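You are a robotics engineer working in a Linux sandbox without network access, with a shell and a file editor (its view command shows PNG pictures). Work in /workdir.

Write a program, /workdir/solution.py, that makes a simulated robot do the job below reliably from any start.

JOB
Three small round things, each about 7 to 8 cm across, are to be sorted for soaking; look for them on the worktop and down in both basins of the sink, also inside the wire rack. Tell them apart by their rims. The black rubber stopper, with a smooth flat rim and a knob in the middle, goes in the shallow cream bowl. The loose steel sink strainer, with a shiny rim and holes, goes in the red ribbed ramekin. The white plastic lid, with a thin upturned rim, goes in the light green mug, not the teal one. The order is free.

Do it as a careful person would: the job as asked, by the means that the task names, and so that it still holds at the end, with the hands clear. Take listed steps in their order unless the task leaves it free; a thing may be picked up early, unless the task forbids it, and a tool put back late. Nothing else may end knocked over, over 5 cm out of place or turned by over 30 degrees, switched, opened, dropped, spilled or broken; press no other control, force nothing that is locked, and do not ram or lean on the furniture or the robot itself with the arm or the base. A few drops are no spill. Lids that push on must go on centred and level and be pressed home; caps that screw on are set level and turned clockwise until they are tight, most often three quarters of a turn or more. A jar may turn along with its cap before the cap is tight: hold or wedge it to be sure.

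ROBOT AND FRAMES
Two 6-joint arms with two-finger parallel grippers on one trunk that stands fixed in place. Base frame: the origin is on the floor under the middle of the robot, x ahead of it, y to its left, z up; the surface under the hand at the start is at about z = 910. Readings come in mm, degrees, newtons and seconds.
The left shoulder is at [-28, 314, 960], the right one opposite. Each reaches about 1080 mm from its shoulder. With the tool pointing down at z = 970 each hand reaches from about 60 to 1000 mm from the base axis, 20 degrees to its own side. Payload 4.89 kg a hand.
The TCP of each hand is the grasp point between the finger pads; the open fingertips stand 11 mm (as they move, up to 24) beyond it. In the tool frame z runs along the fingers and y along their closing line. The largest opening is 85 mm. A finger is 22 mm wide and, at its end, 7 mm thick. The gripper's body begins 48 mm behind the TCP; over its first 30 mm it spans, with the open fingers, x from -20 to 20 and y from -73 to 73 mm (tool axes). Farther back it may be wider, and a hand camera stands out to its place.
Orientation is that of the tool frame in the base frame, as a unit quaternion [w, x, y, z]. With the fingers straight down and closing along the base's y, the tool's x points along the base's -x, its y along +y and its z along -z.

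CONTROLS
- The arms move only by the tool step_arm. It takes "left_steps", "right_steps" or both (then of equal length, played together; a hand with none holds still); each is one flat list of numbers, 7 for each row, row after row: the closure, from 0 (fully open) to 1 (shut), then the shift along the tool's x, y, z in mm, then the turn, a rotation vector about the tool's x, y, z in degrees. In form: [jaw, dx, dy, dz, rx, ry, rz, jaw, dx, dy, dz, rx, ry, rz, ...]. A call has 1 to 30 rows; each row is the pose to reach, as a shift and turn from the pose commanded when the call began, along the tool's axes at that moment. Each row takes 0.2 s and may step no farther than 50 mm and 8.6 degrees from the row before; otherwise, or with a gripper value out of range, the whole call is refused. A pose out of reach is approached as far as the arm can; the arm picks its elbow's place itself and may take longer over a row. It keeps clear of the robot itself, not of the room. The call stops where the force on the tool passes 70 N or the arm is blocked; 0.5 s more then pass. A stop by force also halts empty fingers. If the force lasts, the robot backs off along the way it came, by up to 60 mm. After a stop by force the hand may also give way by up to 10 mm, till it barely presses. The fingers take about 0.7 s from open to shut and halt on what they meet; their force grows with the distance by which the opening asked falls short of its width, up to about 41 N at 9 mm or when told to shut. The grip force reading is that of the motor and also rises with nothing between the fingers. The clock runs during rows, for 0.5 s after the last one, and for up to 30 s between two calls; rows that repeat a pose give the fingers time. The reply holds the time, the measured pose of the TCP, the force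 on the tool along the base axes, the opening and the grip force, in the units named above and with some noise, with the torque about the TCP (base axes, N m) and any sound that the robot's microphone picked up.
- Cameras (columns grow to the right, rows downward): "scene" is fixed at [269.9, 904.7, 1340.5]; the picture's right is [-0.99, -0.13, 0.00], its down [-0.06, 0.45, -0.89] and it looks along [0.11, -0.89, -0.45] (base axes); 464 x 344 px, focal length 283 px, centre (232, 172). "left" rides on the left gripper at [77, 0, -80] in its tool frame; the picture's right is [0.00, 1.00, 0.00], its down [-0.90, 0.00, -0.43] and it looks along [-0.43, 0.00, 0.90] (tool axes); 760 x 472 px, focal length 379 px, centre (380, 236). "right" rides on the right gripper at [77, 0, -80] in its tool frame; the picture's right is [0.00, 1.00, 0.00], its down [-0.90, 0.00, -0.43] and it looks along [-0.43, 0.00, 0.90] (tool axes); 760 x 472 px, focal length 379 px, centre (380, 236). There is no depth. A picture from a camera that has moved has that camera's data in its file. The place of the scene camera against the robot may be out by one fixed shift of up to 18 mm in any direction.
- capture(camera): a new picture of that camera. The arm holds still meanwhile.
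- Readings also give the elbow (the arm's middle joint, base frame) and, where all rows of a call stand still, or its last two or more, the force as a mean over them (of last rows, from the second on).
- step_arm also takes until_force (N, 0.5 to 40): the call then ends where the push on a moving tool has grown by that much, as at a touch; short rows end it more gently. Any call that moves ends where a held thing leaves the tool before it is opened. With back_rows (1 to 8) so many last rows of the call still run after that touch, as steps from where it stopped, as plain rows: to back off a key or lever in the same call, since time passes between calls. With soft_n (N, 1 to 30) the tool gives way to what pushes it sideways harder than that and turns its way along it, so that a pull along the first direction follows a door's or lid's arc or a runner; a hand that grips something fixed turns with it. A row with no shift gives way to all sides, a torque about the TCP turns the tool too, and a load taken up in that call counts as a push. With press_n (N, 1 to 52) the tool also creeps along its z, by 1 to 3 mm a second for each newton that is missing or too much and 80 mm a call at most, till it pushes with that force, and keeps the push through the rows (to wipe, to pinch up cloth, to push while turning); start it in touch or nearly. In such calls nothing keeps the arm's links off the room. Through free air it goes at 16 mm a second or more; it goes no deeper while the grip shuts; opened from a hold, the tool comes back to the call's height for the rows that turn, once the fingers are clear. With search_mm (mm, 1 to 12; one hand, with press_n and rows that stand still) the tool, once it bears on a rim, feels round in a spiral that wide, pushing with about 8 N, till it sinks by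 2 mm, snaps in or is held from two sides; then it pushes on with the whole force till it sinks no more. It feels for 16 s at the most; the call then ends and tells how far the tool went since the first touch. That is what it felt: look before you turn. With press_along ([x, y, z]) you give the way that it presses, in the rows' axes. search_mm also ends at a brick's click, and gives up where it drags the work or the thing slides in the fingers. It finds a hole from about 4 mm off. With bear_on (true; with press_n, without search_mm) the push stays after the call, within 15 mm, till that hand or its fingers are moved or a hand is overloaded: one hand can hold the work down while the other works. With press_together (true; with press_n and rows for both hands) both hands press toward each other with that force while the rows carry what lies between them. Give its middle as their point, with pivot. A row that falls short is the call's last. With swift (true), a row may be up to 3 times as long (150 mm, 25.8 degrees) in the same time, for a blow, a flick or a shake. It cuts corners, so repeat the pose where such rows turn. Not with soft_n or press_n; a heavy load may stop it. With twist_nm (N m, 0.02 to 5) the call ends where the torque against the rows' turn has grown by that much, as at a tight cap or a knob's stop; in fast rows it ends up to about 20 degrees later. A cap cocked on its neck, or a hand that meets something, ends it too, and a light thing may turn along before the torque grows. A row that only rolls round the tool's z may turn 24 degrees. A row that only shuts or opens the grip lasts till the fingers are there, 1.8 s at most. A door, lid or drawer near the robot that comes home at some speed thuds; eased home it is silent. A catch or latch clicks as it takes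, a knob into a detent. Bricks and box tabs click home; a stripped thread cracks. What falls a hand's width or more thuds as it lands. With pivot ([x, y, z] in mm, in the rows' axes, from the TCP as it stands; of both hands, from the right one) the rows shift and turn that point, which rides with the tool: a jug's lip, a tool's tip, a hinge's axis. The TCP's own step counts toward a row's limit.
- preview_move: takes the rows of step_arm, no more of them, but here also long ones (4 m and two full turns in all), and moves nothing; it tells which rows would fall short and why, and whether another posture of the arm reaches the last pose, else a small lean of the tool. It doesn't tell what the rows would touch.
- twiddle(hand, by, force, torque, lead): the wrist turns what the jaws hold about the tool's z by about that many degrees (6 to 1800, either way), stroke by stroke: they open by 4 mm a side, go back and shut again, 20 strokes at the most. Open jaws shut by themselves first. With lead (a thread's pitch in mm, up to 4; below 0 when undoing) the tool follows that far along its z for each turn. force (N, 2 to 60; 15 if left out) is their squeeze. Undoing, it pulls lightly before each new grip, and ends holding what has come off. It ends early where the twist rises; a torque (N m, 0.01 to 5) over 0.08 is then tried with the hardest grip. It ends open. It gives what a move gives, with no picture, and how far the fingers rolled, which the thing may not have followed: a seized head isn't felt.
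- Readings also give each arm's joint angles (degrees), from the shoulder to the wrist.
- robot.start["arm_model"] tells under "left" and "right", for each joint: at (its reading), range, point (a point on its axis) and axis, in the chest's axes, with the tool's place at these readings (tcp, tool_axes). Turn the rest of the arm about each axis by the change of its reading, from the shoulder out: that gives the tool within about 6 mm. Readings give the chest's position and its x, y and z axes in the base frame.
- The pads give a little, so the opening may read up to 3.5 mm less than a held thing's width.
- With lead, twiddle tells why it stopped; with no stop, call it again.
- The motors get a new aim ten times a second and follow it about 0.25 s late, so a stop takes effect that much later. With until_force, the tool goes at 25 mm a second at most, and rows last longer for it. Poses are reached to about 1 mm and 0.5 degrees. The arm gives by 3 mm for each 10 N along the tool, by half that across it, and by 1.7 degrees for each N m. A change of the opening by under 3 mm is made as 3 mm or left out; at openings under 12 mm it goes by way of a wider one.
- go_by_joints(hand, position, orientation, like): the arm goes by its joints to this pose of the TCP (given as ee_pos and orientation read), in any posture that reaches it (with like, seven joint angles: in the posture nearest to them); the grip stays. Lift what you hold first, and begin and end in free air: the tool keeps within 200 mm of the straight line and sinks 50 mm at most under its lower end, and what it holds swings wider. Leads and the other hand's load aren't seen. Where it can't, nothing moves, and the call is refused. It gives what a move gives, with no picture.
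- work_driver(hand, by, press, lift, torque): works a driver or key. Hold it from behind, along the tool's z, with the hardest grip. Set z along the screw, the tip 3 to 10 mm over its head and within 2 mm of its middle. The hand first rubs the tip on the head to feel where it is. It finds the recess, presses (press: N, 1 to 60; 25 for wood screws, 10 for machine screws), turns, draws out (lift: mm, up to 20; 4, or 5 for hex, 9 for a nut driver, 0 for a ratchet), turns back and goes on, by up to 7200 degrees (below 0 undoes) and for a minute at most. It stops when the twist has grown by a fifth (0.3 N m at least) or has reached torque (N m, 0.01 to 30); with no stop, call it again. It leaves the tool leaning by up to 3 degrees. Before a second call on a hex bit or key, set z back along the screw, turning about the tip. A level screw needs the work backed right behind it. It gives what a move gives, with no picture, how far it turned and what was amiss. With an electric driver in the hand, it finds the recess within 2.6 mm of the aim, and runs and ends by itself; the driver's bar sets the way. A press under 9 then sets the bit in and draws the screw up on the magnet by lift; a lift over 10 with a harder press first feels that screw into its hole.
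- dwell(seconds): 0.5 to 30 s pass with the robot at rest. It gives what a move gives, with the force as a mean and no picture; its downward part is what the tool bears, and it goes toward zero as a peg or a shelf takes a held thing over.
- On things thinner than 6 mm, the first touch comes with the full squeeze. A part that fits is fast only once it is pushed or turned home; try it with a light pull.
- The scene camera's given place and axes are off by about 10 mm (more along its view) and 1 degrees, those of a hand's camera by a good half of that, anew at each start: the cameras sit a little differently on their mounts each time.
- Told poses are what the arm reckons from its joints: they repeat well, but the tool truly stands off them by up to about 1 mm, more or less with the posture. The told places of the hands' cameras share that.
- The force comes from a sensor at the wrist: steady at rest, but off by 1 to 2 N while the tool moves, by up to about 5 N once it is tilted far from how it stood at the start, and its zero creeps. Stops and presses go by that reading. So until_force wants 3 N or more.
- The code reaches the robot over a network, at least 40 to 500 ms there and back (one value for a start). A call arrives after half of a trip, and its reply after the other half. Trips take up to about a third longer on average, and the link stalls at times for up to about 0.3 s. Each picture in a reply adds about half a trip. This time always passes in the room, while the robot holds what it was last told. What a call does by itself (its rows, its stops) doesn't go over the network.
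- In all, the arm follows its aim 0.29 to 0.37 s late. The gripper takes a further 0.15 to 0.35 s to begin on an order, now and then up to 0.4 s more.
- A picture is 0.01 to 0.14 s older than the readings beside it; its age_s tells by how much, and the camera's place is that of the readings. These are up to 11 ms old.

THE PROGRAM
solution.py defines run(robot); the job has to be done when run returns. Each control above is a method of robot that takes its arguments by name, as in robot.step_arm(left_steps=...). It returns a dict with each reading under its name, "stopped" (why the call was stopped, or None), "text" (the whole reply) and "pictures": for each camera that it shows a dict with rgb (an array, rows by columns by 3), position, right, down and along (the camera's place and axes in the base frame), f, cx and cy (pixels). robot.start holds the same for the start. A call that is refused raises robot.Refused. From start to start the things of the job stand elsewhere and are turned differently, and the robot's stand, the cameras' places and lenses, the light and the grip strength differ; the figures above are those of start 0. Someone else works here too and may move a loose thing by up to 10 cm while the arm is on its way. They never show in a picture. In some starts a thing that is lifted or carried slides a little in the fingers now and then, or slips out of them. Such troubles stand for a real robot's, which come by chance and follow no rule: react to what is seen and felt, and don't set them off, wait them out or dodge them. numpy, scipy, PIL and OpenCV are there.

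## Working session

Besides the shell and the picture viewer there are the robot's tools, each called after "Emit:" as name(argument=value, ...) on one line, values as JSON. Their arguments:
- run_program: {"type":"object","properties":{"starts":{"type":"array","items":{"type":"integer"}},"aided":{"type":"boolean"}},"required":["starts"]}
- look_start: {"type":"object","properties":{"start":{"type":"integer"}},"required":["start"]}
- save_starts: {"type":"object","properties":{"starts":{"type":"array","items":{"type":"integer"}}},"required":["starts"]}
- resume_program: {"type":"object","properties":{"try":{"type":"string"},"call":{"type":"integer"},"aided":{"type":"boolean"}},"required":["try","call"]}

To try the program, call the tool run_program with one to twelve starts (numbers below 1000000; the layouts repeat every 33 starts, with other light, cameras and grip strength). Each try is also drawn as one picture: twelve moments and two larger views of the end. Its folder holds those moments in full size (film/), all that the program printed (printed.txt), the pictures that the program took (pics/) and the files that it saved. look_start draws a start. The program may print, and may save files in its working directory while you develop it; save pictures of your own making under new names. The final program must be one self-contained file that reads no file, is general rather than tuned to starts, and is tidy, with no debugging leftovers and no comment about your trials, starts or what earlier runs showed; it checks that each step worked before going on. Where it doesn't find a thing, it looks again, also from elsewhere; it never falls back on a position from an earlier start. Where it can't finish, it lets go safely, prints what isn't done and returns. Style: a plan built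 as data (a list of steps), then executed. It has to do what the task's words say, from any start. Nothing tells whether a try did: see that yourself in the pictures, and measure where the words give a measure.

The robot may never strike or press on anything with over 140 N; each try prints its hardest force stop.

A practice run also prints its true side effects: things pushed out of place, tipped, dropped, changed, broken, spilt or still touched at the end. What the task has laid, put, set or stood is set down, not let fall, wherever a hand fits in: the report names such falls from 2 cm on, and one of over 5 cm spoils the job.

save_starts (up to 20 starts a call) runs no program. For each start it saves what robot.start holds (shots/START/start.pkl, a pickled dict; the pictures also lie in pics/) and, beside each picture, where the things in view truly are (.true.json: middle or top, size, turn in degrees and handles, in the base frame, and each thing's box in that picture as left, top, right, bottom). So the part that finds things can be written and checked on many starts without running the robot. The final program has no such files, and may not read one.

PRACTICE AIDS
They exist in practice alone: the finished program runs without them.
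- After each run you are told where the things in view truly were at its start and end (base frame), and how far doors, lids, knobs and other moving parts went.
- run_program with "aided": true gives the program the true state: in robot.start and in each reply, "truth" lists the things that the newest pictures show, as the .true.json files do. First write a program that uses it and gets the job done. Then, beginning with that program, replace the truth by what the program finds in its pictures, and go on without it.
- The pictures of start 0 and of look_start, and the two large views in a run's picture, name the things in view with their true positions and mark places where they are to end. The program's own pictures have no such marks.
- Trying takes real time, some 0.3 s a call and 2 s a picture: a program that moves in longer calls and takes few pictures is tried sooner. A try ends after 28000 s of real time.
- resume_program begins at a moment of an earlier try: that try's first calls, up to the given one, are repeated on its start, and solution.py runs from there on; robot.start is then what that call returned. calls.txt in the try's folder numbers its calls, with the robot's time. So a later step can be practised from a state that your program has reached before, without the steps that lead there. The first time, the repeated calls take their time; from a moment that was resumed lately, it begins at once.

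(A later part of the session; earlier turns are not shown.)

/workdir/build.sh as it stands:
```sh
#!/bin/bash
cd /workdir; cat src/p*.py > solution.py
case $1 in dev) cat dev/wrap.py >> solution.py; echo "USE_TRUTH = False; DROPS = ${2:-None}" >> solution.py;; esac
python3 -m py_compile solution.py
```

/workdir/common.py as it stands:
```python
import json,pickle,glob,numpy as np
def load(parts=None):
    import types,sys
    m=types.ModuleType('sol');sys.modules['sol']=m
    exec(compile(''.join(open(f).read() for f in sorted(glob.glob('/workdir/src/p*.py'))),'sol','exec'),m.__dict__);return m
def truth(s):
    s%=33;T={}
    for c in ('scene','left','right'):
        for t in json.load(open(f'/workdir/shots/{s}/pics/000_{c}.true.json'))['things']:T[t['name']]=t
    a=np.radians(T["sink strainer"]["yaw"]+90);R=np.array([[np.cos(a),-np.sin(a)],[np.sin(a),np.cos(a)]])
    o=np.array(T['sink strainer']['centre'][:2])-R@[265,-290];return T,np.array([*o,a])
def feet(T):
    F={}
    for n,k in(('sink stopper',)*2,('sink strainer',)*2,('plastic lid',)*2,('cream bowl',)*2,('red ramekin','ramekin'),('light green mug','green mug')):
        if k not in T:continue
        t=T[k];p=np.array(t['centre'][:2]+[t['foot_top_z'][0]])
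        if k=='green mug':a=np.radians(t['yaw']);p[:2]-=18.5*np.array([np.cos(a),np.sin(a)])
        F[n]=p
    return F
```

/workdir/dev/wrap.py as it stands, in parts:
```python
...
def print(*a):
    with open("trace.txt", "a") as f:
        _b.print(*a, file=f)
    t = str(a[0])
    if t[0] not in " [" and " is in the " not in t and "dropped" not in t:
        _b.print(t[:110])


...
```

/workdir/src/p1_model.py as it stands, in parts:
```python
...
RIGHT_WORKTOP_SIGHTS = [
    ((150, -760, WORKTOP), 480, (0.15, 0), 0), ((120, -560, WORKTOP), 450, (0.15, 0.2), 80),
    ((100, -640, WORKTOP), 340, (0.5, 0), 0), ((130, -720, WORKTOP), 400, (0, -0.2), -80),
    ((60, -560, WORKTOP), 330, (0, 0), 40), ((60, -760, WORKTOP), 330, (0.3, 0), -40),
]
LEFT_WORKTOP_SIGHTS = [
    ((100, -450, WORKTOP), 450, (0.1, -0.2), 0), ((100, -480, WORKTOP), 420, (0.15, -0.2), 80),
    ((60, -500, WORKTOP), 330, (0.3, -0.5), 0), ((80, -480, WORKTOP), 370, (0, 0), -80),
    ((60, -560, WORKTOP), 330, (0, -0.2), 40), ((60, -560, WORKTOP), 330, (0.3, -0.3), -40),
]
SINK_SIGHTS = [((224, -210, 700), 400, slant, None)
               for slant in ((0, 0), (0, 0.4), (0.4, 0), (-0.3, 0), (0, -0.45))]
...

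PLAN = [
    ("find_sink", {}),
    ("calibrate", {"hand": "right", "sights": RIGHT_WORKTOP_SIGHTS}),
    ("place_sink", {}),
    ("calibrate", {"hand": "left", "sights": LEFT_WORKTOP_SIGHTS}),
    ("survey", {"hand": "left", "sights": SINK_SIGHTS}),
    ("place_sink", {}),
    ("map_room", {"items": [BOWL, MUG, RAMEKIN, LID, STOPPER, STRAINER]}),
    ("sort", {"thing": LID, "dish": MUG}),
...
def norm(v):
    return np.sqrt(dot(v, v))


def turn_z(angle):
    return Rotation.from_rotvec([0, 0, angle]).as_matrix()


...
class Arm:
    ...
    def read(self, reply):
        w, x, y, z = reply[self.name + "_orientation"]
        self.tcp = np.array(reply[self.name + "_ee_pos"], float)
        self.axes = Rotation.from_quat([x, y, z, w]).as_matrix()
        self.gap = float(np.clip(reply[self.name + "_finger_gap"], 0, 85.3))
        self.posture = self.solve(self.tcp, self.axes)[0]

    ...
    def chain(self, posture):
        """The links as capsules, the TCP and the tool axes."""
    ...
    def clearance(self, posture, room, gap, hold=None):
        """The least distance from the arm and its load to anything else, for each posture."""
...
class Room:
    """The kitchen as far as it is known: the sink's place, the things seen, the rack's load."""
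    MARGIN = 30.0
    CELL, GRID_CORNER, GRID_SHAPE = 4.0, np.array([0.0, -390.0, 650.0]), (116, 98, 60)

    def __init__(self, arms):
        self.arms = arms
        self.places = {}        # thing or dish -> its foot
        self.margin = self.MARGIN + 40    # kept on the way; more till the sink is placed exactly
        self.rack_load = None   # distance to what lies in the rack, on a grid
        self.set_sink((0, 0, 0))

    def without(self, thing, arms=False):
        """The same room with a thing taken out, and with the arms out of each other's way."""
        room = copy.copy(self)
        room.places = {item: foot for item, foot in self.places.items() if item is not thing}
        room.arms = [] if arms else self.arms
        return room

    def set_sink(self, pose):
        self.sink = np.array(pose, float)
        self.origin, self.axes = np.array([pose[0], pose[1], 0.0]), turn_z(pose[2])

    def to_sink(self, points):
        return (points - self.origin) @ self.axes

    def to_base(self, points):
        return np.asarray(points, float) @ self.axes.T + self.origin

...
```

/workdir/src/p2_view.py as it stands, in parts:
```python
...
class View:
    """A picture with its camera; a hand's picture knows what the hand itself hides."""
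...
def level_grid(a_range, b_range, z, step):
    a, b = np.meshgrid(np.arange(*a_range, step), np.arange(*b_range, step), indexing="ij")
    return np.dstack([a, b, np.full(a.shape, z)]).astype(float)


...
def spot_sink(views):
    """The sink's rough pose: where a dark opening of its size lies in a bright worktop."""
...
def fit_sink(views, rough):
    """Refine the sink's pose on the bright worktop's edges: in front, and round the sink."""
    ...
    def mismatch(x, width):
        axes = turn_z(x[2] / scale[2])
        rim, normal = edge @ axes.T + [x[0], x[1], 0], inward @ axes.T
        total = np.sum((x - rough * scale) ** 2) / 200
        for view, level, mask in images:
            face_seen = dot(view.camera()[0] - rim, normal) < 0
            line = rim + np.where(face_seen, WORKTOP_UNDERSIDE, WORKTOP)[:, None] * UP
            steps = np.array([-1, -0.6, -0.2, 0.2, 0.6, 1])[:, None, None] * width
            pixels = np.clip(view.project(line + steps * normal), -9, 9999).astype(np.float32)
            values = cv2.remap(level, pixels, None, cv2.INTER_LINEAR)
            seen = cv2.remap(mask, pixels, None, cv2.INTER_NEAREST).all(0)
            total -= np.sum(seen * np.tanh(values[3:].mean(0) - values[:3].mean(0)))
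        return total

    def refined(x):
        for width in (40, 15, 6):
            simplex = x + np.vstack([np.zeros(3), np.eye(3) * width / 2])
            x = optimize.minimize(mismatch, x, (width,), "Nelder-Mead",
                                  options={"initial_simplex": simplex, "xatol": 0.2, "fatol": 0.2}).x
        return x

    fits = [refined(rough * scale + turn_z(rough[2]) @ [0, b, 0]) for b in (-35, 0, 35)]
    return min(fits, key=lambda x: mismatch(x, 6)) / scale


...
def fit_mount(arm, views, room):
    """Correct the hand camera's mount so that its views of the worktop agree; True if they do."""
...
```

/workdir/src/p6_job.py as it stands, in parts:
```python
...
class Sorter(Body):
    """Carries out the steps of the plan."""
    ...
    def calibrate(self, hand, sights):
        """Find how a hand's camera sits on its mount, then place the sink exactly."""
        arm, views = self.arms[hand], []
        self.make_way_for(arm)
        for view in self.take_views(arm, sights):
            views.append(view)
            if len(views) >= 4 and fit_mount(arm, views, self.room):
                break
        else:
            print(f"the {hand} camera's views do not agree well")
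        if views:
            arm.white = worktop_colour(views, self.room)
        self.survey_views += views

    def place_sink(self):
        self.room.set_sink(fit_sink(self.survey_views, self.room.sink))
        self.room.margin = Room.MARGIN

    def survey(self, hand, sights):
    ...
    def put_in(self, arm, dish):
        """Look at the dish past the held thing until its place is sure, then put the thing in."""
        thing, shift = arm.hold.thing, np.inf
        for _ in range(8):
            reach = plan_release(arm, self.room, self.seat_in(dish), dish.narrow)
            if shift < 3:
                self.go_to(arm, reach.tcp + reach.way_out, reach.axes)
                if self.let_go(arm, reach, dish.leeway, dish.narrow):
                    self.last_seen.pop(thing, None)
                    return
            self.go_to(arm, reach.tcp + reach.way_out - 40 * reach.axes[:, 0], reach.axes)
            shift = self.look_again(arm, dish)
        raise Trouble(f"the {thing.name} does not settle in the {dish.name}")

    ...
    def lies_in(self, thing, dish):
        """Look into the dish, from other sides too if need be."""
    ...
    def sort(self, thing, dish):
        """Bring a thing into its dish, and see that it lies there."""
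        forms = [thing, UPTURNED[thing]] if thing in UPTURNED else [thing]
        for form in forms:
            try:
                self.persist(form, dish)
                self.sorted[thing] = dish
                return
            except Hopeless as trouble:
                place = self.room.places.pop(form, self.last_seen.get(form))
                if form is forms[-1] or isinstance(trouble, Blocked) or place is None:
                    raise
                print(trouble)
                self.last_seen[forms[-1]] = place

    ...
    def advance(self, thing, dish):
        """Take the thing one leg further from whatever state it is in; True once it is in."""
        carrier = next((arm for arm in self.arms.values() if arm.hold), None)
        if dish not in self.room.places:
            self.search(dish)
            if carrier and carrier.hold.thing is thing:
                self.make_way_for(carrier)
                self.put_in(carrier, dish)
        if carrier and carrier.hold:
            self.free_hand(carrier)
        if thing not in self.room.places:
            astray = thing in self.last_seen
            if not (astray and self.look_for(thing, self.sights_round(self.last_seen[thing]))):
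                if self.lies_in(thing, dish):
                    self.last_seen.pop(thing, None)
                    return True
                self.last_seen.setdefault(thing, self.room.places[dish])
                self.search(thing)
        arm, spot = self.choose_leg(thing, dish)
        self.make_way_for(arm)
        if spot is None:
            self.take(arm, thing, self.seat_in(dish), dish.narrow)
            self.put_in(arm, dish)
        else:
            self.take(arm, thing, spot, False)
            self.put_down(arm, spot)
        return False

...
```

View /workdir/v/a.png

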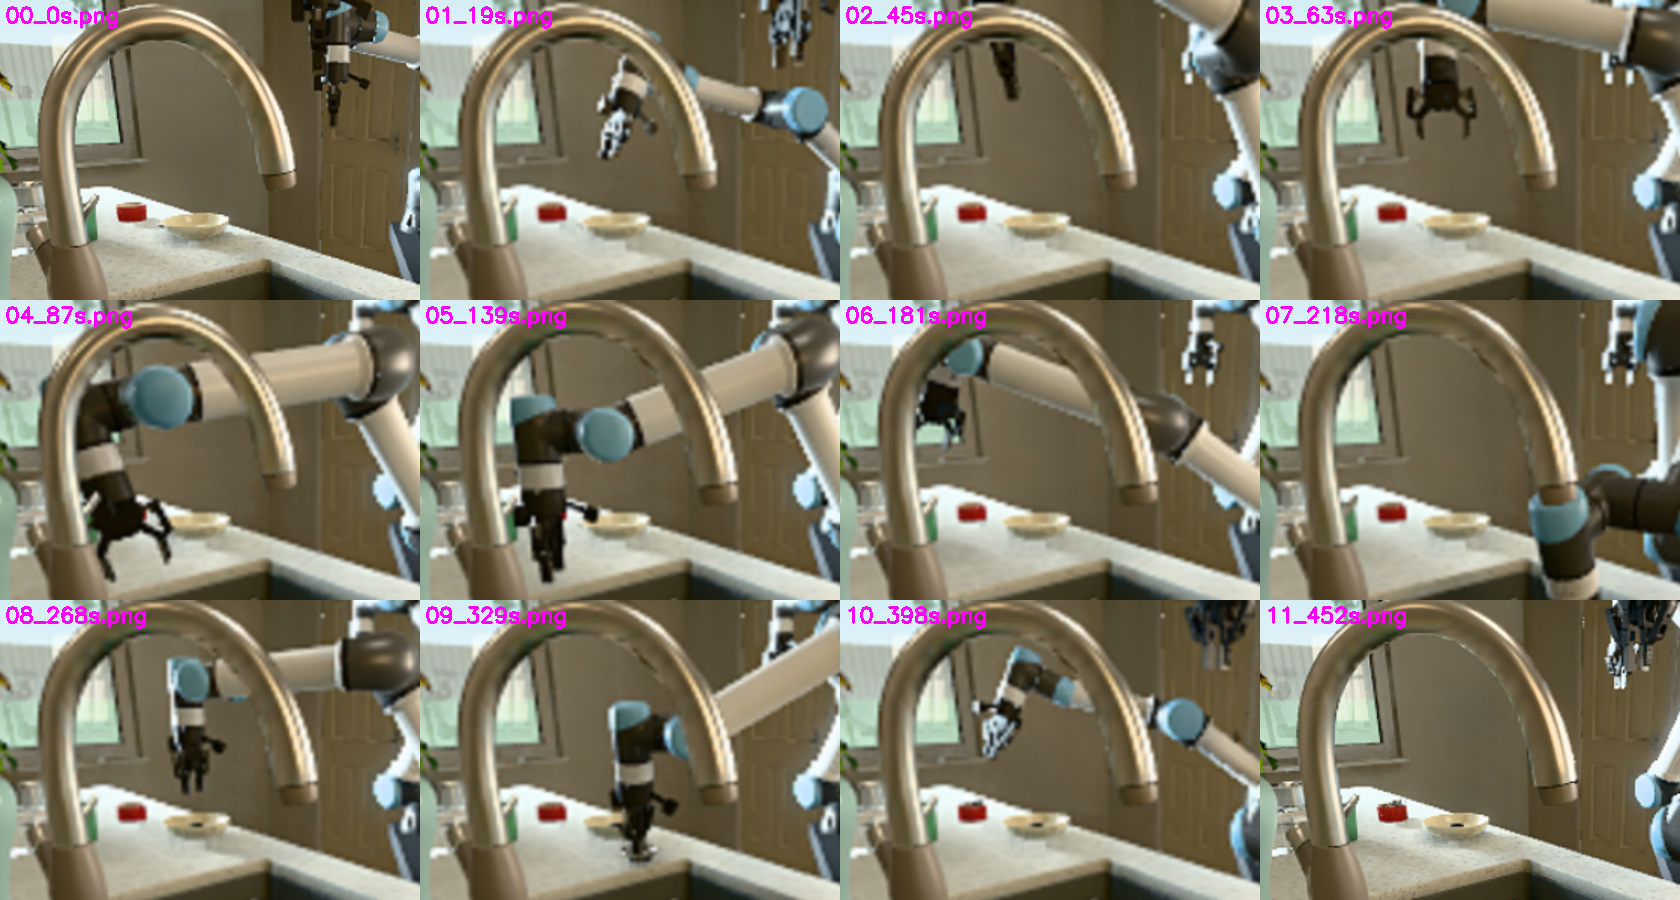

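Emit:
save_starts(starts=[1003])

```text
shots/1003: start.pkl, pics/000_scene.true.json, pics/000_right.true.json, pics/000_left.true.json
```

```bash
cd /workdir; cat > replay.py <<'E'
# replays the survey of an unaided try from its pictures
from common import *
import sys,time
from PIL import Image
from scipy.spatial.transform import Rotation as Ro
S=load();np.set_printoptions(precision=1,suppress=True)
class Rp:
    class Refused(Exception):pass
    def __init__(s,run,st):
        s.start=pickle.load(open(f'shots/{st}/start.pkl','rb'));s.s=dict(s.start);s.P=sorted(glob.glob(f'runs/{run}/pics/*.png'))[3:]
    def pose(s,h):
        q=s.s[h+'_orientation'];return np.array(s.s[h+'_ee_pos'],float),Ro.from_quat(list(q[1:])+[q[0]]).as_matrix()
    def step_arm(s,left_steps=None,right_steps=None):
        h='left' if left_steps else 'right';r=np.array(left_steps or right_steps).reshape(-1,7)
        p,R=s.pose(h);p=p+R@r[-1,1:4];R=R@Ro.from_rotvec(r[-1,4:],degrees=True).as_matrix();q=Ro.from_matrix(R).as_quat()
        s.s[h+'_ee_pos']=p;s.s[h+'_orientation']=[q[3],*q[:3]];s.s['stopped']=None;return s.s
    def capture(s,camera):
        f=s.P.pop(0);d=json.load(open(f[:-3]+'json'));d['rgb']=np.array(Image.open(f).convert('RGB'));p,R=s.pose(camera)
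        print('   pic',f[-14:],'cam off',np.array(d['position'])-(p+R@[77,0,-80]))
        return {'pictures':{camera:d}}
if __name__=='__main__':
    run=sys.argv[1];st=int(run.split('start')[1]);T,k=truth(st);print('true',k*[1,1,57.3])
    so=S.Sorter(Rp(run,st));pr=S.plan_route
    def plan_route(arm,goal,room):
        r=pr(arm,goal,room);P=np.vstack([np.linspace(a,b,40) for a,b in zip([arm.posture]+r,r)])
        tr=room.without(None);tr.set_sink(k);c=arm.clearance(P,tr,arm.gap);i=c.argmin()
        print('   route',arm.name,len(r),'own',arm.clearance(P,room,arm.gap).min().round(),'true',c.min().round(),'at',tr.to_sink(arm.chain(P[i])[1]),np.degrees(P[i]));return r
    S.plan_route=plan_route
    for step,a in S.PLAN[:6]:
        getattr(so,step)(**a);print(step,so.room.sink*[1,1,57.3],'tap err',(so.room.to_base([303,54,0])-[*k[:2],0])@S.turn_z(k[2])-[303,54,0])
E
python3 replay.py 020_start1003
```

```text
true [254.6 625.7  45. ]
find_sink [290.3 678.   45. ] tap err [62.3 11.8  0. ]
   route left 1 own 93.0 true 93.0 at [-138.9 -222.9 1318.2] [ 20. -28.  55.  90.   0.   0.]
   route right 1 own 111.0 true 111.0 at [-173.7 -619.1 1224.4] [ 30.6  21.4  77.7  78.1  -5.7 -23.4]
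   pic /004_right.png cam off [-0.4  0.7  0.2]
   route right 1 own 129.0 true 129.0 at [   9.4 -638.3 1208. ] [ 29.9  45.6  72.   65.2 -14.6  83.4]
   pic /007_right.png cam off [-0.9  0.6 -0.5]
   route right 1 own 120.0 true 120.0 at [  44.1 -632.2 1127.8] [32.9 51.7 77.9 65.7 -6.8 -2.7]
   pic /010_right.png cam off [-0.8 -0.3 -0.2]
   route right 1 own 120.0 true 120.0 at [  44.1 -632.2 1127.8] [32.9 51.7 77.9 65.7 -6.8 -2.7]
   pic /013_right.png cam off [-1.2  1.1 -0.4]
calibrate [290.3 678.   45. ] tap err [62.3 11.8  0. ]
place_sink [297.1 672.7  44.5] tap err [63.8  0.6  0. ]
   route right 1 own 44.0 true 44.0 at [-762.9 -834.2 1318.2] [-50. -28.  55.  90.   0.   0.]
   route left 1 own 239.0 true 169.0 at [ 188.2 -407.4 1262.7] [20.1 25.  64.3 98.7 -7.3 -5.1]
   pic s/019_left.png cam off [-1.6 -0.9  0.6]
   route left 1 own 239.0 true 152.0 at [ 185.6 -399.3 1260.4] [ 22.   20.2  67.8  95.9 -10.3   7.7]
   pic s/022_left.png cam off [-1.5 -0.2  0.6]
   route left 1 own 211.0 true 211.0 at [ 114.  -418.7 1134.7] [ 19.9   2.3  94.6  83.4 -16.6  -5. ]
   pic s/025_left.png cam off [ 0.2 -1.6  0.3]
   route left 1 own 211.0 true 211.0 at [ 114.  -418.7 1134.7] [ 19.9   2.3  94.6  83.4 -16.6  -5. ]
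   pic s/028_left.png cam off [-1.5 -1.1  0.6]
calibrate [297.1 672.7  44.5] tap err [63.8  0.6  0. ]
   route left 1 own 49.0 true -6.0 at [ 329.  -250.6 1015.1] [ 34.   31.8  96.9 105.    2.9 -11.8]
   pic s/031_left.png cam off [-1.5 -1.3  0.4]
   route left 1 own 31.0 true -27.0 at [ 338.9 -269.   990.8] [ 30.7  38.2  96.5 109.3   8.2   6. ]
   pic s/033_left.png cam off [-3.4 -1.   0.9]
   route left 1 own 46.0 true 10.0 at [ 328.6 -319.1  983.1] [ 24.1  41.4  96.1 110.6  14.7  20.9]
   pic s/036_left.png cam off [-2.3 -2.3 -0.3]
   route left 1 own 42.0 true -16.0 at [ 353.4 -259.6  994.8] [  30.5   35.9   98.1  103.6   11.7 -103. ]
   pic s/039_left.png cam off [-2.  -1.6 -0.1]
   route left 1 own 42.0 true -16.0 at [ 353.4 -259.6  994.8] [  30.5   35.9   98.1  103.6   11.7 -103. ]
   pic s/041_left.png cam off [-2.8 -1.3  0.3]
   route left 3 own 30.0 true -31.0 at [249.2  37.3 983.7] [ 64.4   9.2 112.3  93.2  -0.  -58.5]
   pic s/044_left.png cam off [-4.8 -3.4 -0.3]
survey [297.1 672.7  44.5] tap err [63.8  0.6  0. ]
place_sink [251.6 627.1  44.9] tap err [-0.9  2.5  0. ]
```

```bash
cd /workdir; ls shots | tr '\n' ' '; cat > sk.py <<'E'
# sink estimates on recorded tries
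from common import *
import sys,time,os,types,cv2
from PIL import Image
from multiprocessing import Pool
S=load();np.set_printoptions(precision=1,suppress=True,linewidth=200);cv2.setNumThreads(1)
CAM=np.column_stack([[0,1,0],[-.9,0,-.43],[-.43,0,.9]]);CAM=S.Rotation.from_matrix(CAM/np.linalg.norm(CAM,axis=0)).as_matrix()
def views(run,n=20):
    A={h:types.SimpleNamespace(name=h,mount=np.zeros(6),hold=None,gap=85.3) for h in('left','right')};V=[]
    for f in sorted(glob.glob(f'runs/{run}/pics/*.png'))[:n]:
        d=json.load(open(f[:-3]+'json'));d['rgb']=np.array(Image.open(f).convert('RGB'));a=A.get(f[:-4].split('_')[-1])
        if a:
            R=S.Rotation.from_matrix(np.column_stack([d['right'],d['down'],d['along']])).as_matrix();a.axes=R@CAM.T;a.tcp=np.array(d['position'])-a.axes@[77,0,-80]
        V.append(S.View(d,a))
    return V,A
def err(e,k):
    r=S.Room([]);r.set_sink(e);t=S.Room([]);t.set_sink(k);return np.append((t.to_sink(r.to_base([303,54,0]))-[303,54,0])[:2],np.degrees(e[2]-k[2]))
def runs():return [d[5:] for d in sorted(glob.glob('runs/0*_start*')) if d[5:8]>='009' and len(glob.glob(d+'/pics/*.png'))>18]
def split(V):
    R=[v for v in S.itertools.takewhile(lambda v:v.arm.name=='right',V[3:])];L=V[3+len(R):][:4];return V[:3],R,L
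def base(run):
    f=f'cache/sk_{run}.pkl'
    if os.path.exists(f):return pickle.load(open(f,'rb'))
    V,A=views(run);k=truth(int(run.split('start')[1]))[1];V0,R,L=split(V);room=S.Room([]);rough=S.spot_sink(V0);room.set_sink(rough)
    S.fit_mount(A['right'],R,room);a=S.fit_sink(R,rough);room.set_sink(a);S.fit_mount(A['left'],L,room)
    o=dict(run=run,k=k,rough=rough,a=a,b=S.fit_sink(R+L,a),m={h:A[h].mount for h in A},n=len(R));pickle.dump(o,open(f,'wb'));return o
if __name__=='__main__':
    t=time.time();O=Pool(2).map(base,runs(),1);print(time.time()-t,len(O))
    for key in('rough','a','b'):
        E=np.array([err(o[key],o['k']) for o in O]);d=np.hypot(*E.T[:2]);print(key,np.percentile(d,[50,90,100]),[(O[i]['run'],E[i]) for i in np.argsort(-d)[:8]])
E
timeout 3000 python3 sk.py
```

```text
0 1 10 1003 11 12 13 14 15 16 17 18 19 2 20 21 22 23 24 25 26 27 28 29 3 30 31 32 33 34 35 36 37 38 39 4 5 6 7 8 9 466.14866828918457 77
rough [15.7 29.4 86.9] [('020_start1009', array([  5.5, -86.7,   0. ])), ('020_start1003', array([62.3, 11.8,  0. ])), ('019_start999', array([ -2.6, -46. ,   2.5])), ('019_start1001', array([ 22.8, -32.2,  -2.5])), ('012_start9', array([-1.7, 38.1,  0. ])), ('019_start994', array([  5.1, -32.9,   0. ])), ('011_start6', array([  5.3, -31.8,   0. ])), ('019_start995', array([-29.1,   7.3,   2.5]))]
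a [ 2.5  4.4 59.7] [('020_start1003', array([59.7,  1.8, -0. ])), ('020_start1008', array([-2.6, 58. ,  0.4])), ('012_start18', array([ 0.6, 52.6, -0.1])), ('020_start1006', array([30.6,  2.7,  0.1])), ('013_start13', array([-1.8,  6.9,  0.1])), ('010_start13', array([-1.7,  6.1,  0.1])), ('014_start22', array([-4.7,  1.8,  0.4])), ('020_start1002', array([-2.6,  3.6,  0.2]))]
b [2.8 4.1 6.8] [('010_start13', array([-3.4,  5.8,  0.2])), ('013_start13', array([-3.7,  5.6,  0.2])), ('020_start1007', array([-5. ,  3.8,  0.3])), ('013_start28', array([-4.6,  4.1,  0.4])), ('019_start997', array([-4.2,  2.7,  0.2])), ('019_start990', array([-4.1,  2.4,  0.3])), ('012_start11', array([-1.8,  3.9,  0.2])), ('013_start30', array([-3.2,  2.8,  0.2]))]
```

```bash
cd /workdir; python3 - <<'E'
p='src/p2_view.py';s=open(p).read()
s=s.replace("np.sum((x - rough * scale) ** 2) / 200","np.sum((x - rough * scale) ** 2) / 800")
s=s.replace("""    fits = [refined(rough * scale + turn_z(rough[2]) @ [0, b, 0]) for b in (-35, 0, 35)]
    return min(fits, key=lambda x: mismatch(x, 6)) / scale
""","""    guesses = rough * scale + level_grid((-120, 121), (-120, 121), 0, 20).reshape(-1, 3) @ turn_z(rough[2]).T
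    guesses = [rough * scale, *sorted(guesses, key=lambda x: mismatch(x, 30))[:4]]
    return min(map(refined, guesses), key=lambda x: mismatch(x, 6)) / scale
""")
open(p,'w').write(s)
E
cat > sk2.py <<'E'
from sk import *
def f(run):
    o=base(run);V,A=views(run);V0,R,L=split(V)
    for h in A:A[h].mount=o['m'][h]
    t=time.time();rng=np.random.default_rng(len(run)+int(run[:3])+int(run.split('start')[1]))
    a=S.fit_sink(R,o['rough']);b=S.fit_sink(R+L,a);c=S.fit_sink(R+L,o['k']+rng.uniform(-1,1,3)*[100,100,.06])
    return dict(o,a=a,b=b,c=c,t=time.time()-t)
O=Pool(2).map(f,runs(),1);print(np.mean([o['t'] for o in O]))
for key in('a','b','c'):
    E=np.array([err(o[key],o['k']) for o in O]);d=np.hypot(*E.T[:2]);print(key,np.percentile(d,[50,90,100]),[(O[i]['run'],E[i]) for i in np.argsort(-d)[:6]])
E
timeout 3000 python3 sk2.py
```

```text
8.826340727991871
a [ 2.5  4.3 57.4] [('020_start1008', array([-0.7, 57.4,  0.2])), ('012_start18', array([ 0.9, 52.7, -0.1])), ('013_start13', array([-1.7,  6.8,  0.1])), ('010_start13', array([-1.8,  6.1,  0.1])), ('012_start20', array([-4.5,  2.8,  0.2])), ('014_start22', array([-4.2,  2. ,  0.4]))]
b [2.7 4.1 6.7] [('010_start13', array([-3.4,  5.8,  0.2])), ('013_start13', array([-3.5,  5.5,  0.2])), ('020_start1007', array([-4.6,  3.7,  0.3])), ('013_start28', array([-4.3,  3.7,  0.3])), ('019_start997', array([-4.2,  2.7,  0.2])), ('019_start990', array([-4.1,  2.4,  0.3]))]
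c [2.6 4.1 6.7] [('010_start13', array([-3.2,  5.8,  0.2])), ('013_start13', array([-3.6,  5.5,  0.2])), ('020_start1007', array([-4.8,  3.7,  0.3])), ('013_start28', array([-4.4,  3.7,  0.3])), ('019_start997', array([-4. ,  2.8,  0.2])), ('019_start990', array([-4.1,  2.4,  0.3]))]
```

```bash
cd /workdir; python3 - <<'E'
p='src/p1_model.py';s=open(p).read()
s=s.replace('''PLAN = [
    ("find_sink", {}),
    ("calibrate", {"hand": "right", "sights": RIGHT_WORKTOP_SIGHTS}),
    ("place_sink", {}),
    ("calibrate", {"hand": "left", "sights": LEFT_WORKTOP_SIGHTS}),
    ("survey", {"hand": "left", "sights": SINK_SIGHTS}),
    ("place_sink", {}),
''','''# The room that the arms keep on their way: more as long as the sink's place is not sure.
WIDE_MARGIN, MARGIN = 70.0, 30.0

PLAN = [
    ("find_sink", {}),
    ("calibrate", {"hand": "right", "sights": RIGHT_WORKTOP_SIGHTS}),
    ("place_sink", {"margin": WIDE_MARGIN}),
    ("calibrate", {"hand": "left", "sights": LEFT_WORKTOP_SIGHTS}),
    ("place_sink", {"margin": MARGIN}),
    ("survey", {"hand": "left", "sights": SINK_SIGHTS}),
    ("place_sink", {"margin": MARGIN}),
''')
s=s.replace("    MARGIN = 30.0\n","")
s=s.replace("        self.margin = self.MARGIN + 40    # kept on the way; more till the sink is placed exactly\n","        self.margin = WIDE_MARGIN\n")
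open(p,'w').write(s)
p='src/p6_job.py';s=open(p).read()
s=s.replace('''    def place_sink(self):
        self.room.set_sink(fit_sink(self.survey_views, self.room.sink))
        self.room.margin = Room.MARGIN
''','''    def place_sink(self, margin):
        """Place the sink anew from all the views so far."""
        self.room.set_sink(fit_sink(self.survey_views, self.room.sink))
        self.room.margin = margin
''')
s=s.replace('''"""Find how a hand's camera sits on its mount, then place the sink exactly."""''','''"""Find how a hand's camera sits on its mount, and how it shows the worktop's colour."""''')
s=s.replace('''                self.sorted[thing] = dish
                return
''','''                self.last_seen.pop(thing, None)
                self.sorted[thing] = dish
                return
''')
s=s.replace('''                if self.lies_in(thing, dish):
                    self.last_seen.pop(thing, None)
                    return True
''','''                if self.lies_in(thing, dish):
                    return True
''')
open(p,'w').write(s)
E
grep -n "MARGIN" src/*; for r in runs/01[1-8]_start*; do grep -H -B7 "missed the plastic lid" $r/trace.txt 2>/dev/null | cut -c1-200| sed 's/.*trace.txt//' | grep -v set_gap.*lean.*gap.8 ; grep -l "missed the plastic lid" $r/trace.txt 2>/dev/null; done | head -70
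```

```text
src/p1_model.py:119:WIDE_MARGIN, MARGIN = 70.0, 30.0
src/p1_model.py:124:    ("place_sink", {"margin": WIDE_MARGIN}),
src/p1_model.py:126:    ("place_sink", {"margin": MARGIN}),
src/p1_model.py:128:    ("place_sink", {"margin": MARGIN}),
src/p1_model.py:351:        self.margin = WIDE_MARGIN
-[30 t89 cpu0] choose_leg ['plastic lid', 'light green mug']  -> ('right', None)
-      pic 14 plastic lid 1.50 [ 704.4 -171.7  910. ] err [ 0.4  0.3 -0. ]
-[35 t139 cpu0] feel_towards [] right tcp [ 704.8 -171.7  930.2] lean 0 gap 80.2 F [0.1, 0.6, 0.0] aim [ 704.4 -171.7  930.1] -> False
-[36 t141 cpu0] set_gap [] right tcp [ 704.7 -171.7  930.3] lean 0 gap 49.0 F [0.3, 0.5, 0.3] 
-[38 t145 cpu1] take ['plastic lid'] right tcp [ 704.4 -171.9 1020. ] lean 0 gap 80.6 F [0.2, 0.3, -0.9] -> raised
:the fingers missed the plastic lid
runs/012_start11/trace.txt
-[31 t98 cpu0] choose_leg ['plastic lid', 'light green mug']  -> ('right', None)
-      pic 14 plastic lid 1.37 [ 543.3 -582.5  910. ] err [-0.7 -0.5  0. ]
-[36 t146 cpu0] feel_towards [] right tcp [ 543.7 -583.1  933.2] lean 0 gap 80.4 F [1.1, -0.6, 1.2] aim [ 543.3 -582.5  930.1] -> True
-[37 t148 cpu0] set_gap [] right tcp [ 543.6 -583.1  933.7] lean 0 gap 49.2 F [-0.2, -0.4, 1.6] 
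-[39 t152 cpu1] take ['plastic lid'] right tcp [ 542.9 -581.7 1020.5] lean 0 gap 80.4 F [0.6, 0.0, 0.5] -> raised
:the fingers missed the plastic lid
runs/012_start19/trace.txt
-[30 t86 cpu0] choose_leg ['plastic lid', 'light green mug']  -> ('right', None)
-      pic 14 plastic lid 1.48 [559.8 182.  910. ] err [-1.2  1.  -0. ]
-[36 t140 cpu0] feel_towards [] right tcp [559.6 182.3 929.8] lean 0 gap 80.0 F [-0.4, -0.1, -0.9] aim [559.8 182.  930.1] -> False
-[37 t142 cpu0] set_gap [] right tcp [559.6 182.2 931.2] lean 0 gap 49.2 F [-0.5, -1.2, 2.2] 
-[39 t146 cpu1] take ['plastic lid'] right tcp [ 559.8  182.1 1019.6] lean 0 gap 80.0 F [-0.6, -0.5, -1.3] -> raised
:the fingers missed the plastic lid
runs/012_start20/trace.txt
-[31 t93 cpu0] choose_leg ['plastic lid', 'light green mug']  -> ('right', None)
-[33 t129 cpu0] set_gap [] right tcp [ 304.9 -503.7 1317.9] lean 0 gap 79.9 F [0.2, 0.2, -0.1] 
-      pic 14 plastic lid 1.33 [340.2 -73.5 910. ] err [0.2 0.5 0. ]
-[36 t141 cpu0] feel_towards [] right tcp [339.7 -72.9 930. ] lean 0 gap 79.9 F [0.6, 0.4, 0.3] aim [340.2 -73.5 930.1] -> False
-[37 t142 cpu0] set_gap [] right tcp [339.8 -72.7 931.1] lean 0 gap 49.5 F [-0.5, 0.0, 2.6] 
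-[39 t147 cpu1] take ['plastic lid'] right tcp [ 340.6  -73.9 1020.3] lean 0 gap 80.5 F [0.2, -0.3, 0.1] -> raised
:the fingers missed the plastic lid
runs/013_start23/trace.txt
-[30 t84 cpu0] choose_leg ['plastic lid', 'light green mug']  -> ('right', None)
-      pic 14 plastic lid 1.21 [ 455.2 -162.2  910. ] err [-0.8 -0.2  0. ]
-[35 t131 cpu0] feel_towards [] right tcp [ 455.7 -162.6  930. ] lean 0 gap 80.1 F [0.1, 0.0, 0.0] aim [ 455.2 -162.2  930.1] -> False
-[36 t133 cpu0] set_gap [] right tcp [ 455.5 -162.2  931.1] lean 0 gap 49.3 F [-1.2, 0.9, 2.7] 
-[38 t138 cpu1] take ['plastic lid'] right tcp [ 454.9 -162.3 1020. ] lean 0 gap 80.5 F [0.0, -0.1, -0.3] -> raised
:the fingers missed the plastic lid
runs/013_start30/trace.txt
-[31 t106 cpu0] choose_leg ['plastic lid', 'light green mug']  -> ('right', None)
-      pic 14 plastic lid 1.43 [444.1 -97.7 910. ] err [ 0.1 -1.7 -0. ] at [ -79. -361.  910.] tilt 0
-[36 t157 cpu0] feel_towards [] right tcp [444.1 -97.9 929.7] lean 0 gap 80.4 F [0.3, 0.3, 0.4] aim [444.1 -97.7 930.1] -> False
-[37 t159 cpu0] set_gap [] right tcp [444.1 -98.1 930.7] lean 0 gap 49.1 F [-0.4, 0.1, 2.7] 
-[39 t164 cpu1] take ['plastic lid'] right tcp [ 443.9  -98.  1019.4] lean 0 gap 80.4 F [0.0, 0.0, -0.1] -> raised
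:the fingers missed the plastic lid
runs/018_start10/trace.txt
-[40 t160 cpu0] choose_leg ['plastic lid', 'light green mug']  -> ('right', None)
-      pic 16 plastic lid 1.31 [ 509.7 -235.8  910. ] err [-0.3  0.2  0. ] at [  38. -500.  910.] tilt 0
-[44 t174 cpu0] feel_towards [] right tcp [ 510.4 -236.   929.7] lean 0 gap 80.3 F [-0.3, -0.2, 0.7] aim [ 509.7 -235.8  930.1] -> False
-[45 t176 cpu0] set_gap [] right tcp [ 510.4 -236.1  930.7] lean 0 gap 50.0 F [-1.3, -1.8, 3.2] 
-[46 t178 cpu0] set_gap [] right tcp [ 510.2 -236.2  929.7] lean 0 gap 79.9 F [0.0, -0.6, 0.1] 
-[47 t181 cpu1] take ['plastic lid'] right tcp [ 510.2 -236.2 1019.7] lean 0 gap 79.9 F [-0.1, -0.3, 0.5] -> raised
:the fingers missed the plastic lid
runs/018_start32/trace.txt
```

```bash
cd /workdir; for r in 012_start11 012_start19 012_start20 013_start23 013_start30 018_start10 018_start32; do echo $r $(grep "pic .* plastic lid" runs/$r/trace.txt | head -4 | sed 's/.*lid [0-9.]* //; s/err.*//' | tr '\n' ' '); done; ./build.sh; (python3 fake.py $(seq 0 2 32) > f0c.out 2>&1 &) ; (python3 fake.py $(seq 1 2 31) > f1c.out 2>&1 &) ; sleep 570; cat f0c.out f1c.out | sort -n | cut -c1-170
```

```text
012_start11 [ 704.6 -170.6 910. ] [ 704. -170.8 910. ] [ 704.9 -170.2 910. ] [ 703.6 -170.1 910. ]
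012_start19 [ 542.9 -582.7 910. ] [ 543.2 -582.3 910. ] [ 543. -582.5 910. ] [ 543.1 -582.9 910. ]
012_start20 [559.8 180. 910. ] [559.3 181.6 910. ] [559.6 182.8 910. ] [558.1 179.9 910. ]
013_start23 [340.3 -73.1 910. ] [340.2 -73.5 910. ] [317.9 7.7 910. ] [318.4 8.6 910. ]
013_start30 [ 456.4 -162.6 910. ] [ 456.1 -162.1 910. ] [ 455.8 -161.4 910. ] [ 456.8 -162.3 910. ]
018_start10 [ 444.3 -101.5 910. ] [445.3 -95.5 910. ] [445.5 -96.1 910. ] [444.1 -97.7 910. ]
018_start32 [ 510.5 -236.3 910. ] [ 510.7 -236.2 910. ] [ 511.8 -234.7 910. ] [ 511.5 -234.2 910. ]
0 cpu 22 sim 264 calls 73 pics 27 | lid r lean 0 put[1 lean 0] | stopper r lean 0 put[1 lean 0] | strainer l lean 5 put[11 lean 5] | strainer r lean 0 put[0 lean 0]
1 cpu 11 sim 255 calls 66 pics 26 | lid r lean 0 put[1 lean 0] | stopper l lean 0 put[1 lean 0] | strainer l lean 0 put[4 lean 0]
2 cpu 26 sim 270 calls 72 pics 27 | lid r lean 0 put[0 lean 0] | stopper r lean 20 put[25 lean 20] | strainer l lean 5 put[14 lean 5] | strainer r lean 0 put[0 lean 0]
3 cpu 23 sim 278 calls 74 pics 27 | lid r lean 0 put[0 lean 0] | stopper r lean 0 put[0 lean 0] | strainer l lean 11 put[32 lean 16] | strainer r lean 0 put[11 lean 0]
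4 cpu 25 sim 317 calls 84 pics 28 | lid r lean 0 put[0 lean 0] | stopper l lean 20 put[23 lean 20] | stopper r lean 0 put[0 lean 0] | strainer l lean 21 put[28 lean 21] |
5 cpu 27 sim 312 calls 83 pics 28 | lid r lean 0 put[0 lean 0] | stopper l lean 5 put[7 lean 5] | stopper r lean 0 put[0 lean 0] | strainer l lean 0 put[4 lean 0] | strai
6 cpu 29 sim 325 calls 85 pics 28 | lid r lean 0 put[13 lean 5] | stopper l lean 15 put[18 lean 15] | stopper r lean 0 put[0 lean 0] | strainer l lean 14 put[32 lean 18] 
7 cpu 29 sim 285 calls 74 pics 27 | lid r lean 0 put[1 lean 0] | stopper l lean 20 put[45 lean 30] | strainer l lean 0 put[4 lean 0] | strainer r lean 0 put[0 lean 0]
8 cpu 8 sim 298 calls 77 pics 27 | lid r lean 0 put[0 lean 0] | stopper l lean 10 put[11 lean 10] | stopper r lean 0 put[0 lean 0] | strainer l lean 5 put[15 lean 7]
9 cpu 12 sim 271 calls 69 pics 26 | lid l lean 0 put[0 lean 0] | stopper l lean 5 put[18 lean 10] | strainer l lean 0 put[5 lean 0]
10 cpu 29 sim 291 calls 75 pics 27 | lid r lean 0 put[0 lean 0] | stopper l lean 10 put[23 lean 15] | strainer l lean 0 put[4 lean 0] | strainer r lean 0 put[0 lean 0]
11 cpu 23 sim 315 calls 85 pics 28 | lid r lean 0 put[0 lean 0] | stopper l lean 5 put[7 lean 5] | stopper r lean 0 put[0 lean 0] | strainer l lean 0 put[17 lean 5] | str
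12 cpu 20 sim 273 calls 74 pics 27 | lid r lean 0 put[0 lean 0] | stopper l lean 15 put[20 lean 15] | strainer l lean 0 put[4 lean 0] | strainer r lean 0 put[0 lean 0]
13 cpu 36 sim 309 calls 80 pics 27 | lid l lean 5 put[80 lean 35] | stopper l lean 0 put[0 lean 0] | strainer l lean 0 put[5 lean 0] | strainer r lean 35 put[49 lean 40]
14 cpu 18 sim 309 calls 78 pics 27 | lid r lean 0 put[50 lean 20] | stopper l lean 25 put[50 lean 35] | strainer l lean 21 put[28 lean 21] | strainer r lean 0 put[0 lean 
15 cpu 21 sim 317 calls 82 pics 28 | lid r lean 0 put[13 lean 5] | stopper l lean 5 put[12 lean 5] | stopper r lean 0 put[0 lean 0] | strainer l lean 0 put[17 lean 5] | s
16 cpu 12 sim 239 calls 64 pics 26 | lid l lean 0 put[50 lean 20] | stopper l lean 0 put[0 lean 0] | strainer l lean 0 put[4 lean 0]
17 cpu 9 sim 280 calls 70 pics 26 | lid r lean 0 put[38 lean 15] | stopper l lean 20 put[22 lean 20] | strainer l lean 0 put[5 lean 0]
18 cpu 9 sim 255 calls 66 pics 26 | lid r lean 0 put[0 lean 0] | stopper l lean 5 put[7 lean 5] | strainer l lean 5 put[5 lean 5]
19 cpu 25 sim 325 calls 85 pics 28 | lid r lean 0 put[13 lean 5] | stopper l lean 15 put[41 lean 25] | stopper r lean 0 put[0 lean 0] | strainer l lean 11 put[14 lean 11]
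20 cpu 12 sim 271 calls 69 pics 26 | lid r lean 0 put[0 lean 0] | stopper l lean 10 put[24 lean 15] | strainer l lean 0 put[5 lean 0]
21 cpu 24 sim 288 calls 75 pics 27 | lid r lean 0 put[0 lean 0] | stopper l lean 15 put[15 lean 15] | strainer l lean 5 put[29 lean 11] | strainer r lean 0 put[0 lean 0]
22 cpu 21 sim 317 calls 83 pics 28 | lid r lean 0 put[0 lean 0] | stopper l lean 0 put[26 lean 10] | stopper r lean 0 put[0 lean 0] | strainer l lean 5 put[25 lean 7] | s
23 cpu 23 sim 260 calls 73 pics 27 | lid r lean 0 put[0 lean 0] | stopper r lean 5 put[9 lean 5] | strainer l lean 0 put[4 lean 0] | strainer r lean 0 put[11 lean 0]
24 cpu 25 sim 283 calls 74 pics 27 | lid r lean 0 put[0 lean 0] | stopper l lean 10 put[10 lean 10] | strainer l lean 0 put[5 lean 0] | strainer r lean 0 put[0 lean 0]
25 cpu 22 sim 264 calls 73 pics 27 | lid r lean 0 put[0 lean 0] | stopper r lean 0 put[4 lean 0] | strainer l lean 0 put[4 lean 0] | strainer r lean 0 put[13 lean 5]
26 cpu 23 sim 279 calls 75 pics 27 | lid r lean 0 put[0 lean 0] | stopper l lean 15 put[17 lean 15] | strainer l lean 0 put[4 lean 0] | strainer r lean 0 put[8 lean 0]
27 cpu 28 sim 268 calls 73 pics 27 | lid r lean 0 put[0 lean 0] | stopper r lean 0 put[0 lean 0] | strainer l lean 11 put[29 lean 16] | strainer r lean 0 put[0 lean 0]
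28 cpu 11 sim 303 calls 79 pics 27 | lid r lean 0 put[2 lean 0] | stopper l lean 10 put[36 lean 20] | stopper r lean 0 put[0 lean 0] | strainer l lean 5 put[5 lean 5]
29 cpu 31 sim 272 calls 73 pics 27 | lid r lean 0 put[0 lean 0] | stopper l lean 15 put[17 lean 15] | strainer l lean 0 put[4 lean 0] | strainer r lean 5 put[18 lean 10]
30 cpu 36 sim 278 calls 76 pics 27 | lid r lean 0 put[0 lean 0] | stopper l lean 5 put[9 lean 5] | strainer l lean 0 put[5 lean 0] | strainer r lean 0 put[0 lean 0]
31 cpu 26 sim 315 calls 83 pics 28 | lid r lean 0 put[0 lean 0] | stopper l lean 10 put[17 lean 10] | stopper r lean 0 put[0 lean 0] | strainer l lean 11 put[13 lean 11] 
32 cpu 27 sim 278 calls 74 pics 27 | lid r lean 0 put[0 lean 0] | stopper l lean 20 put[45 lean 30] | strainer l lean 0 put[4 lean 0] | strainer r lean 0 put[0 lean 0]
```

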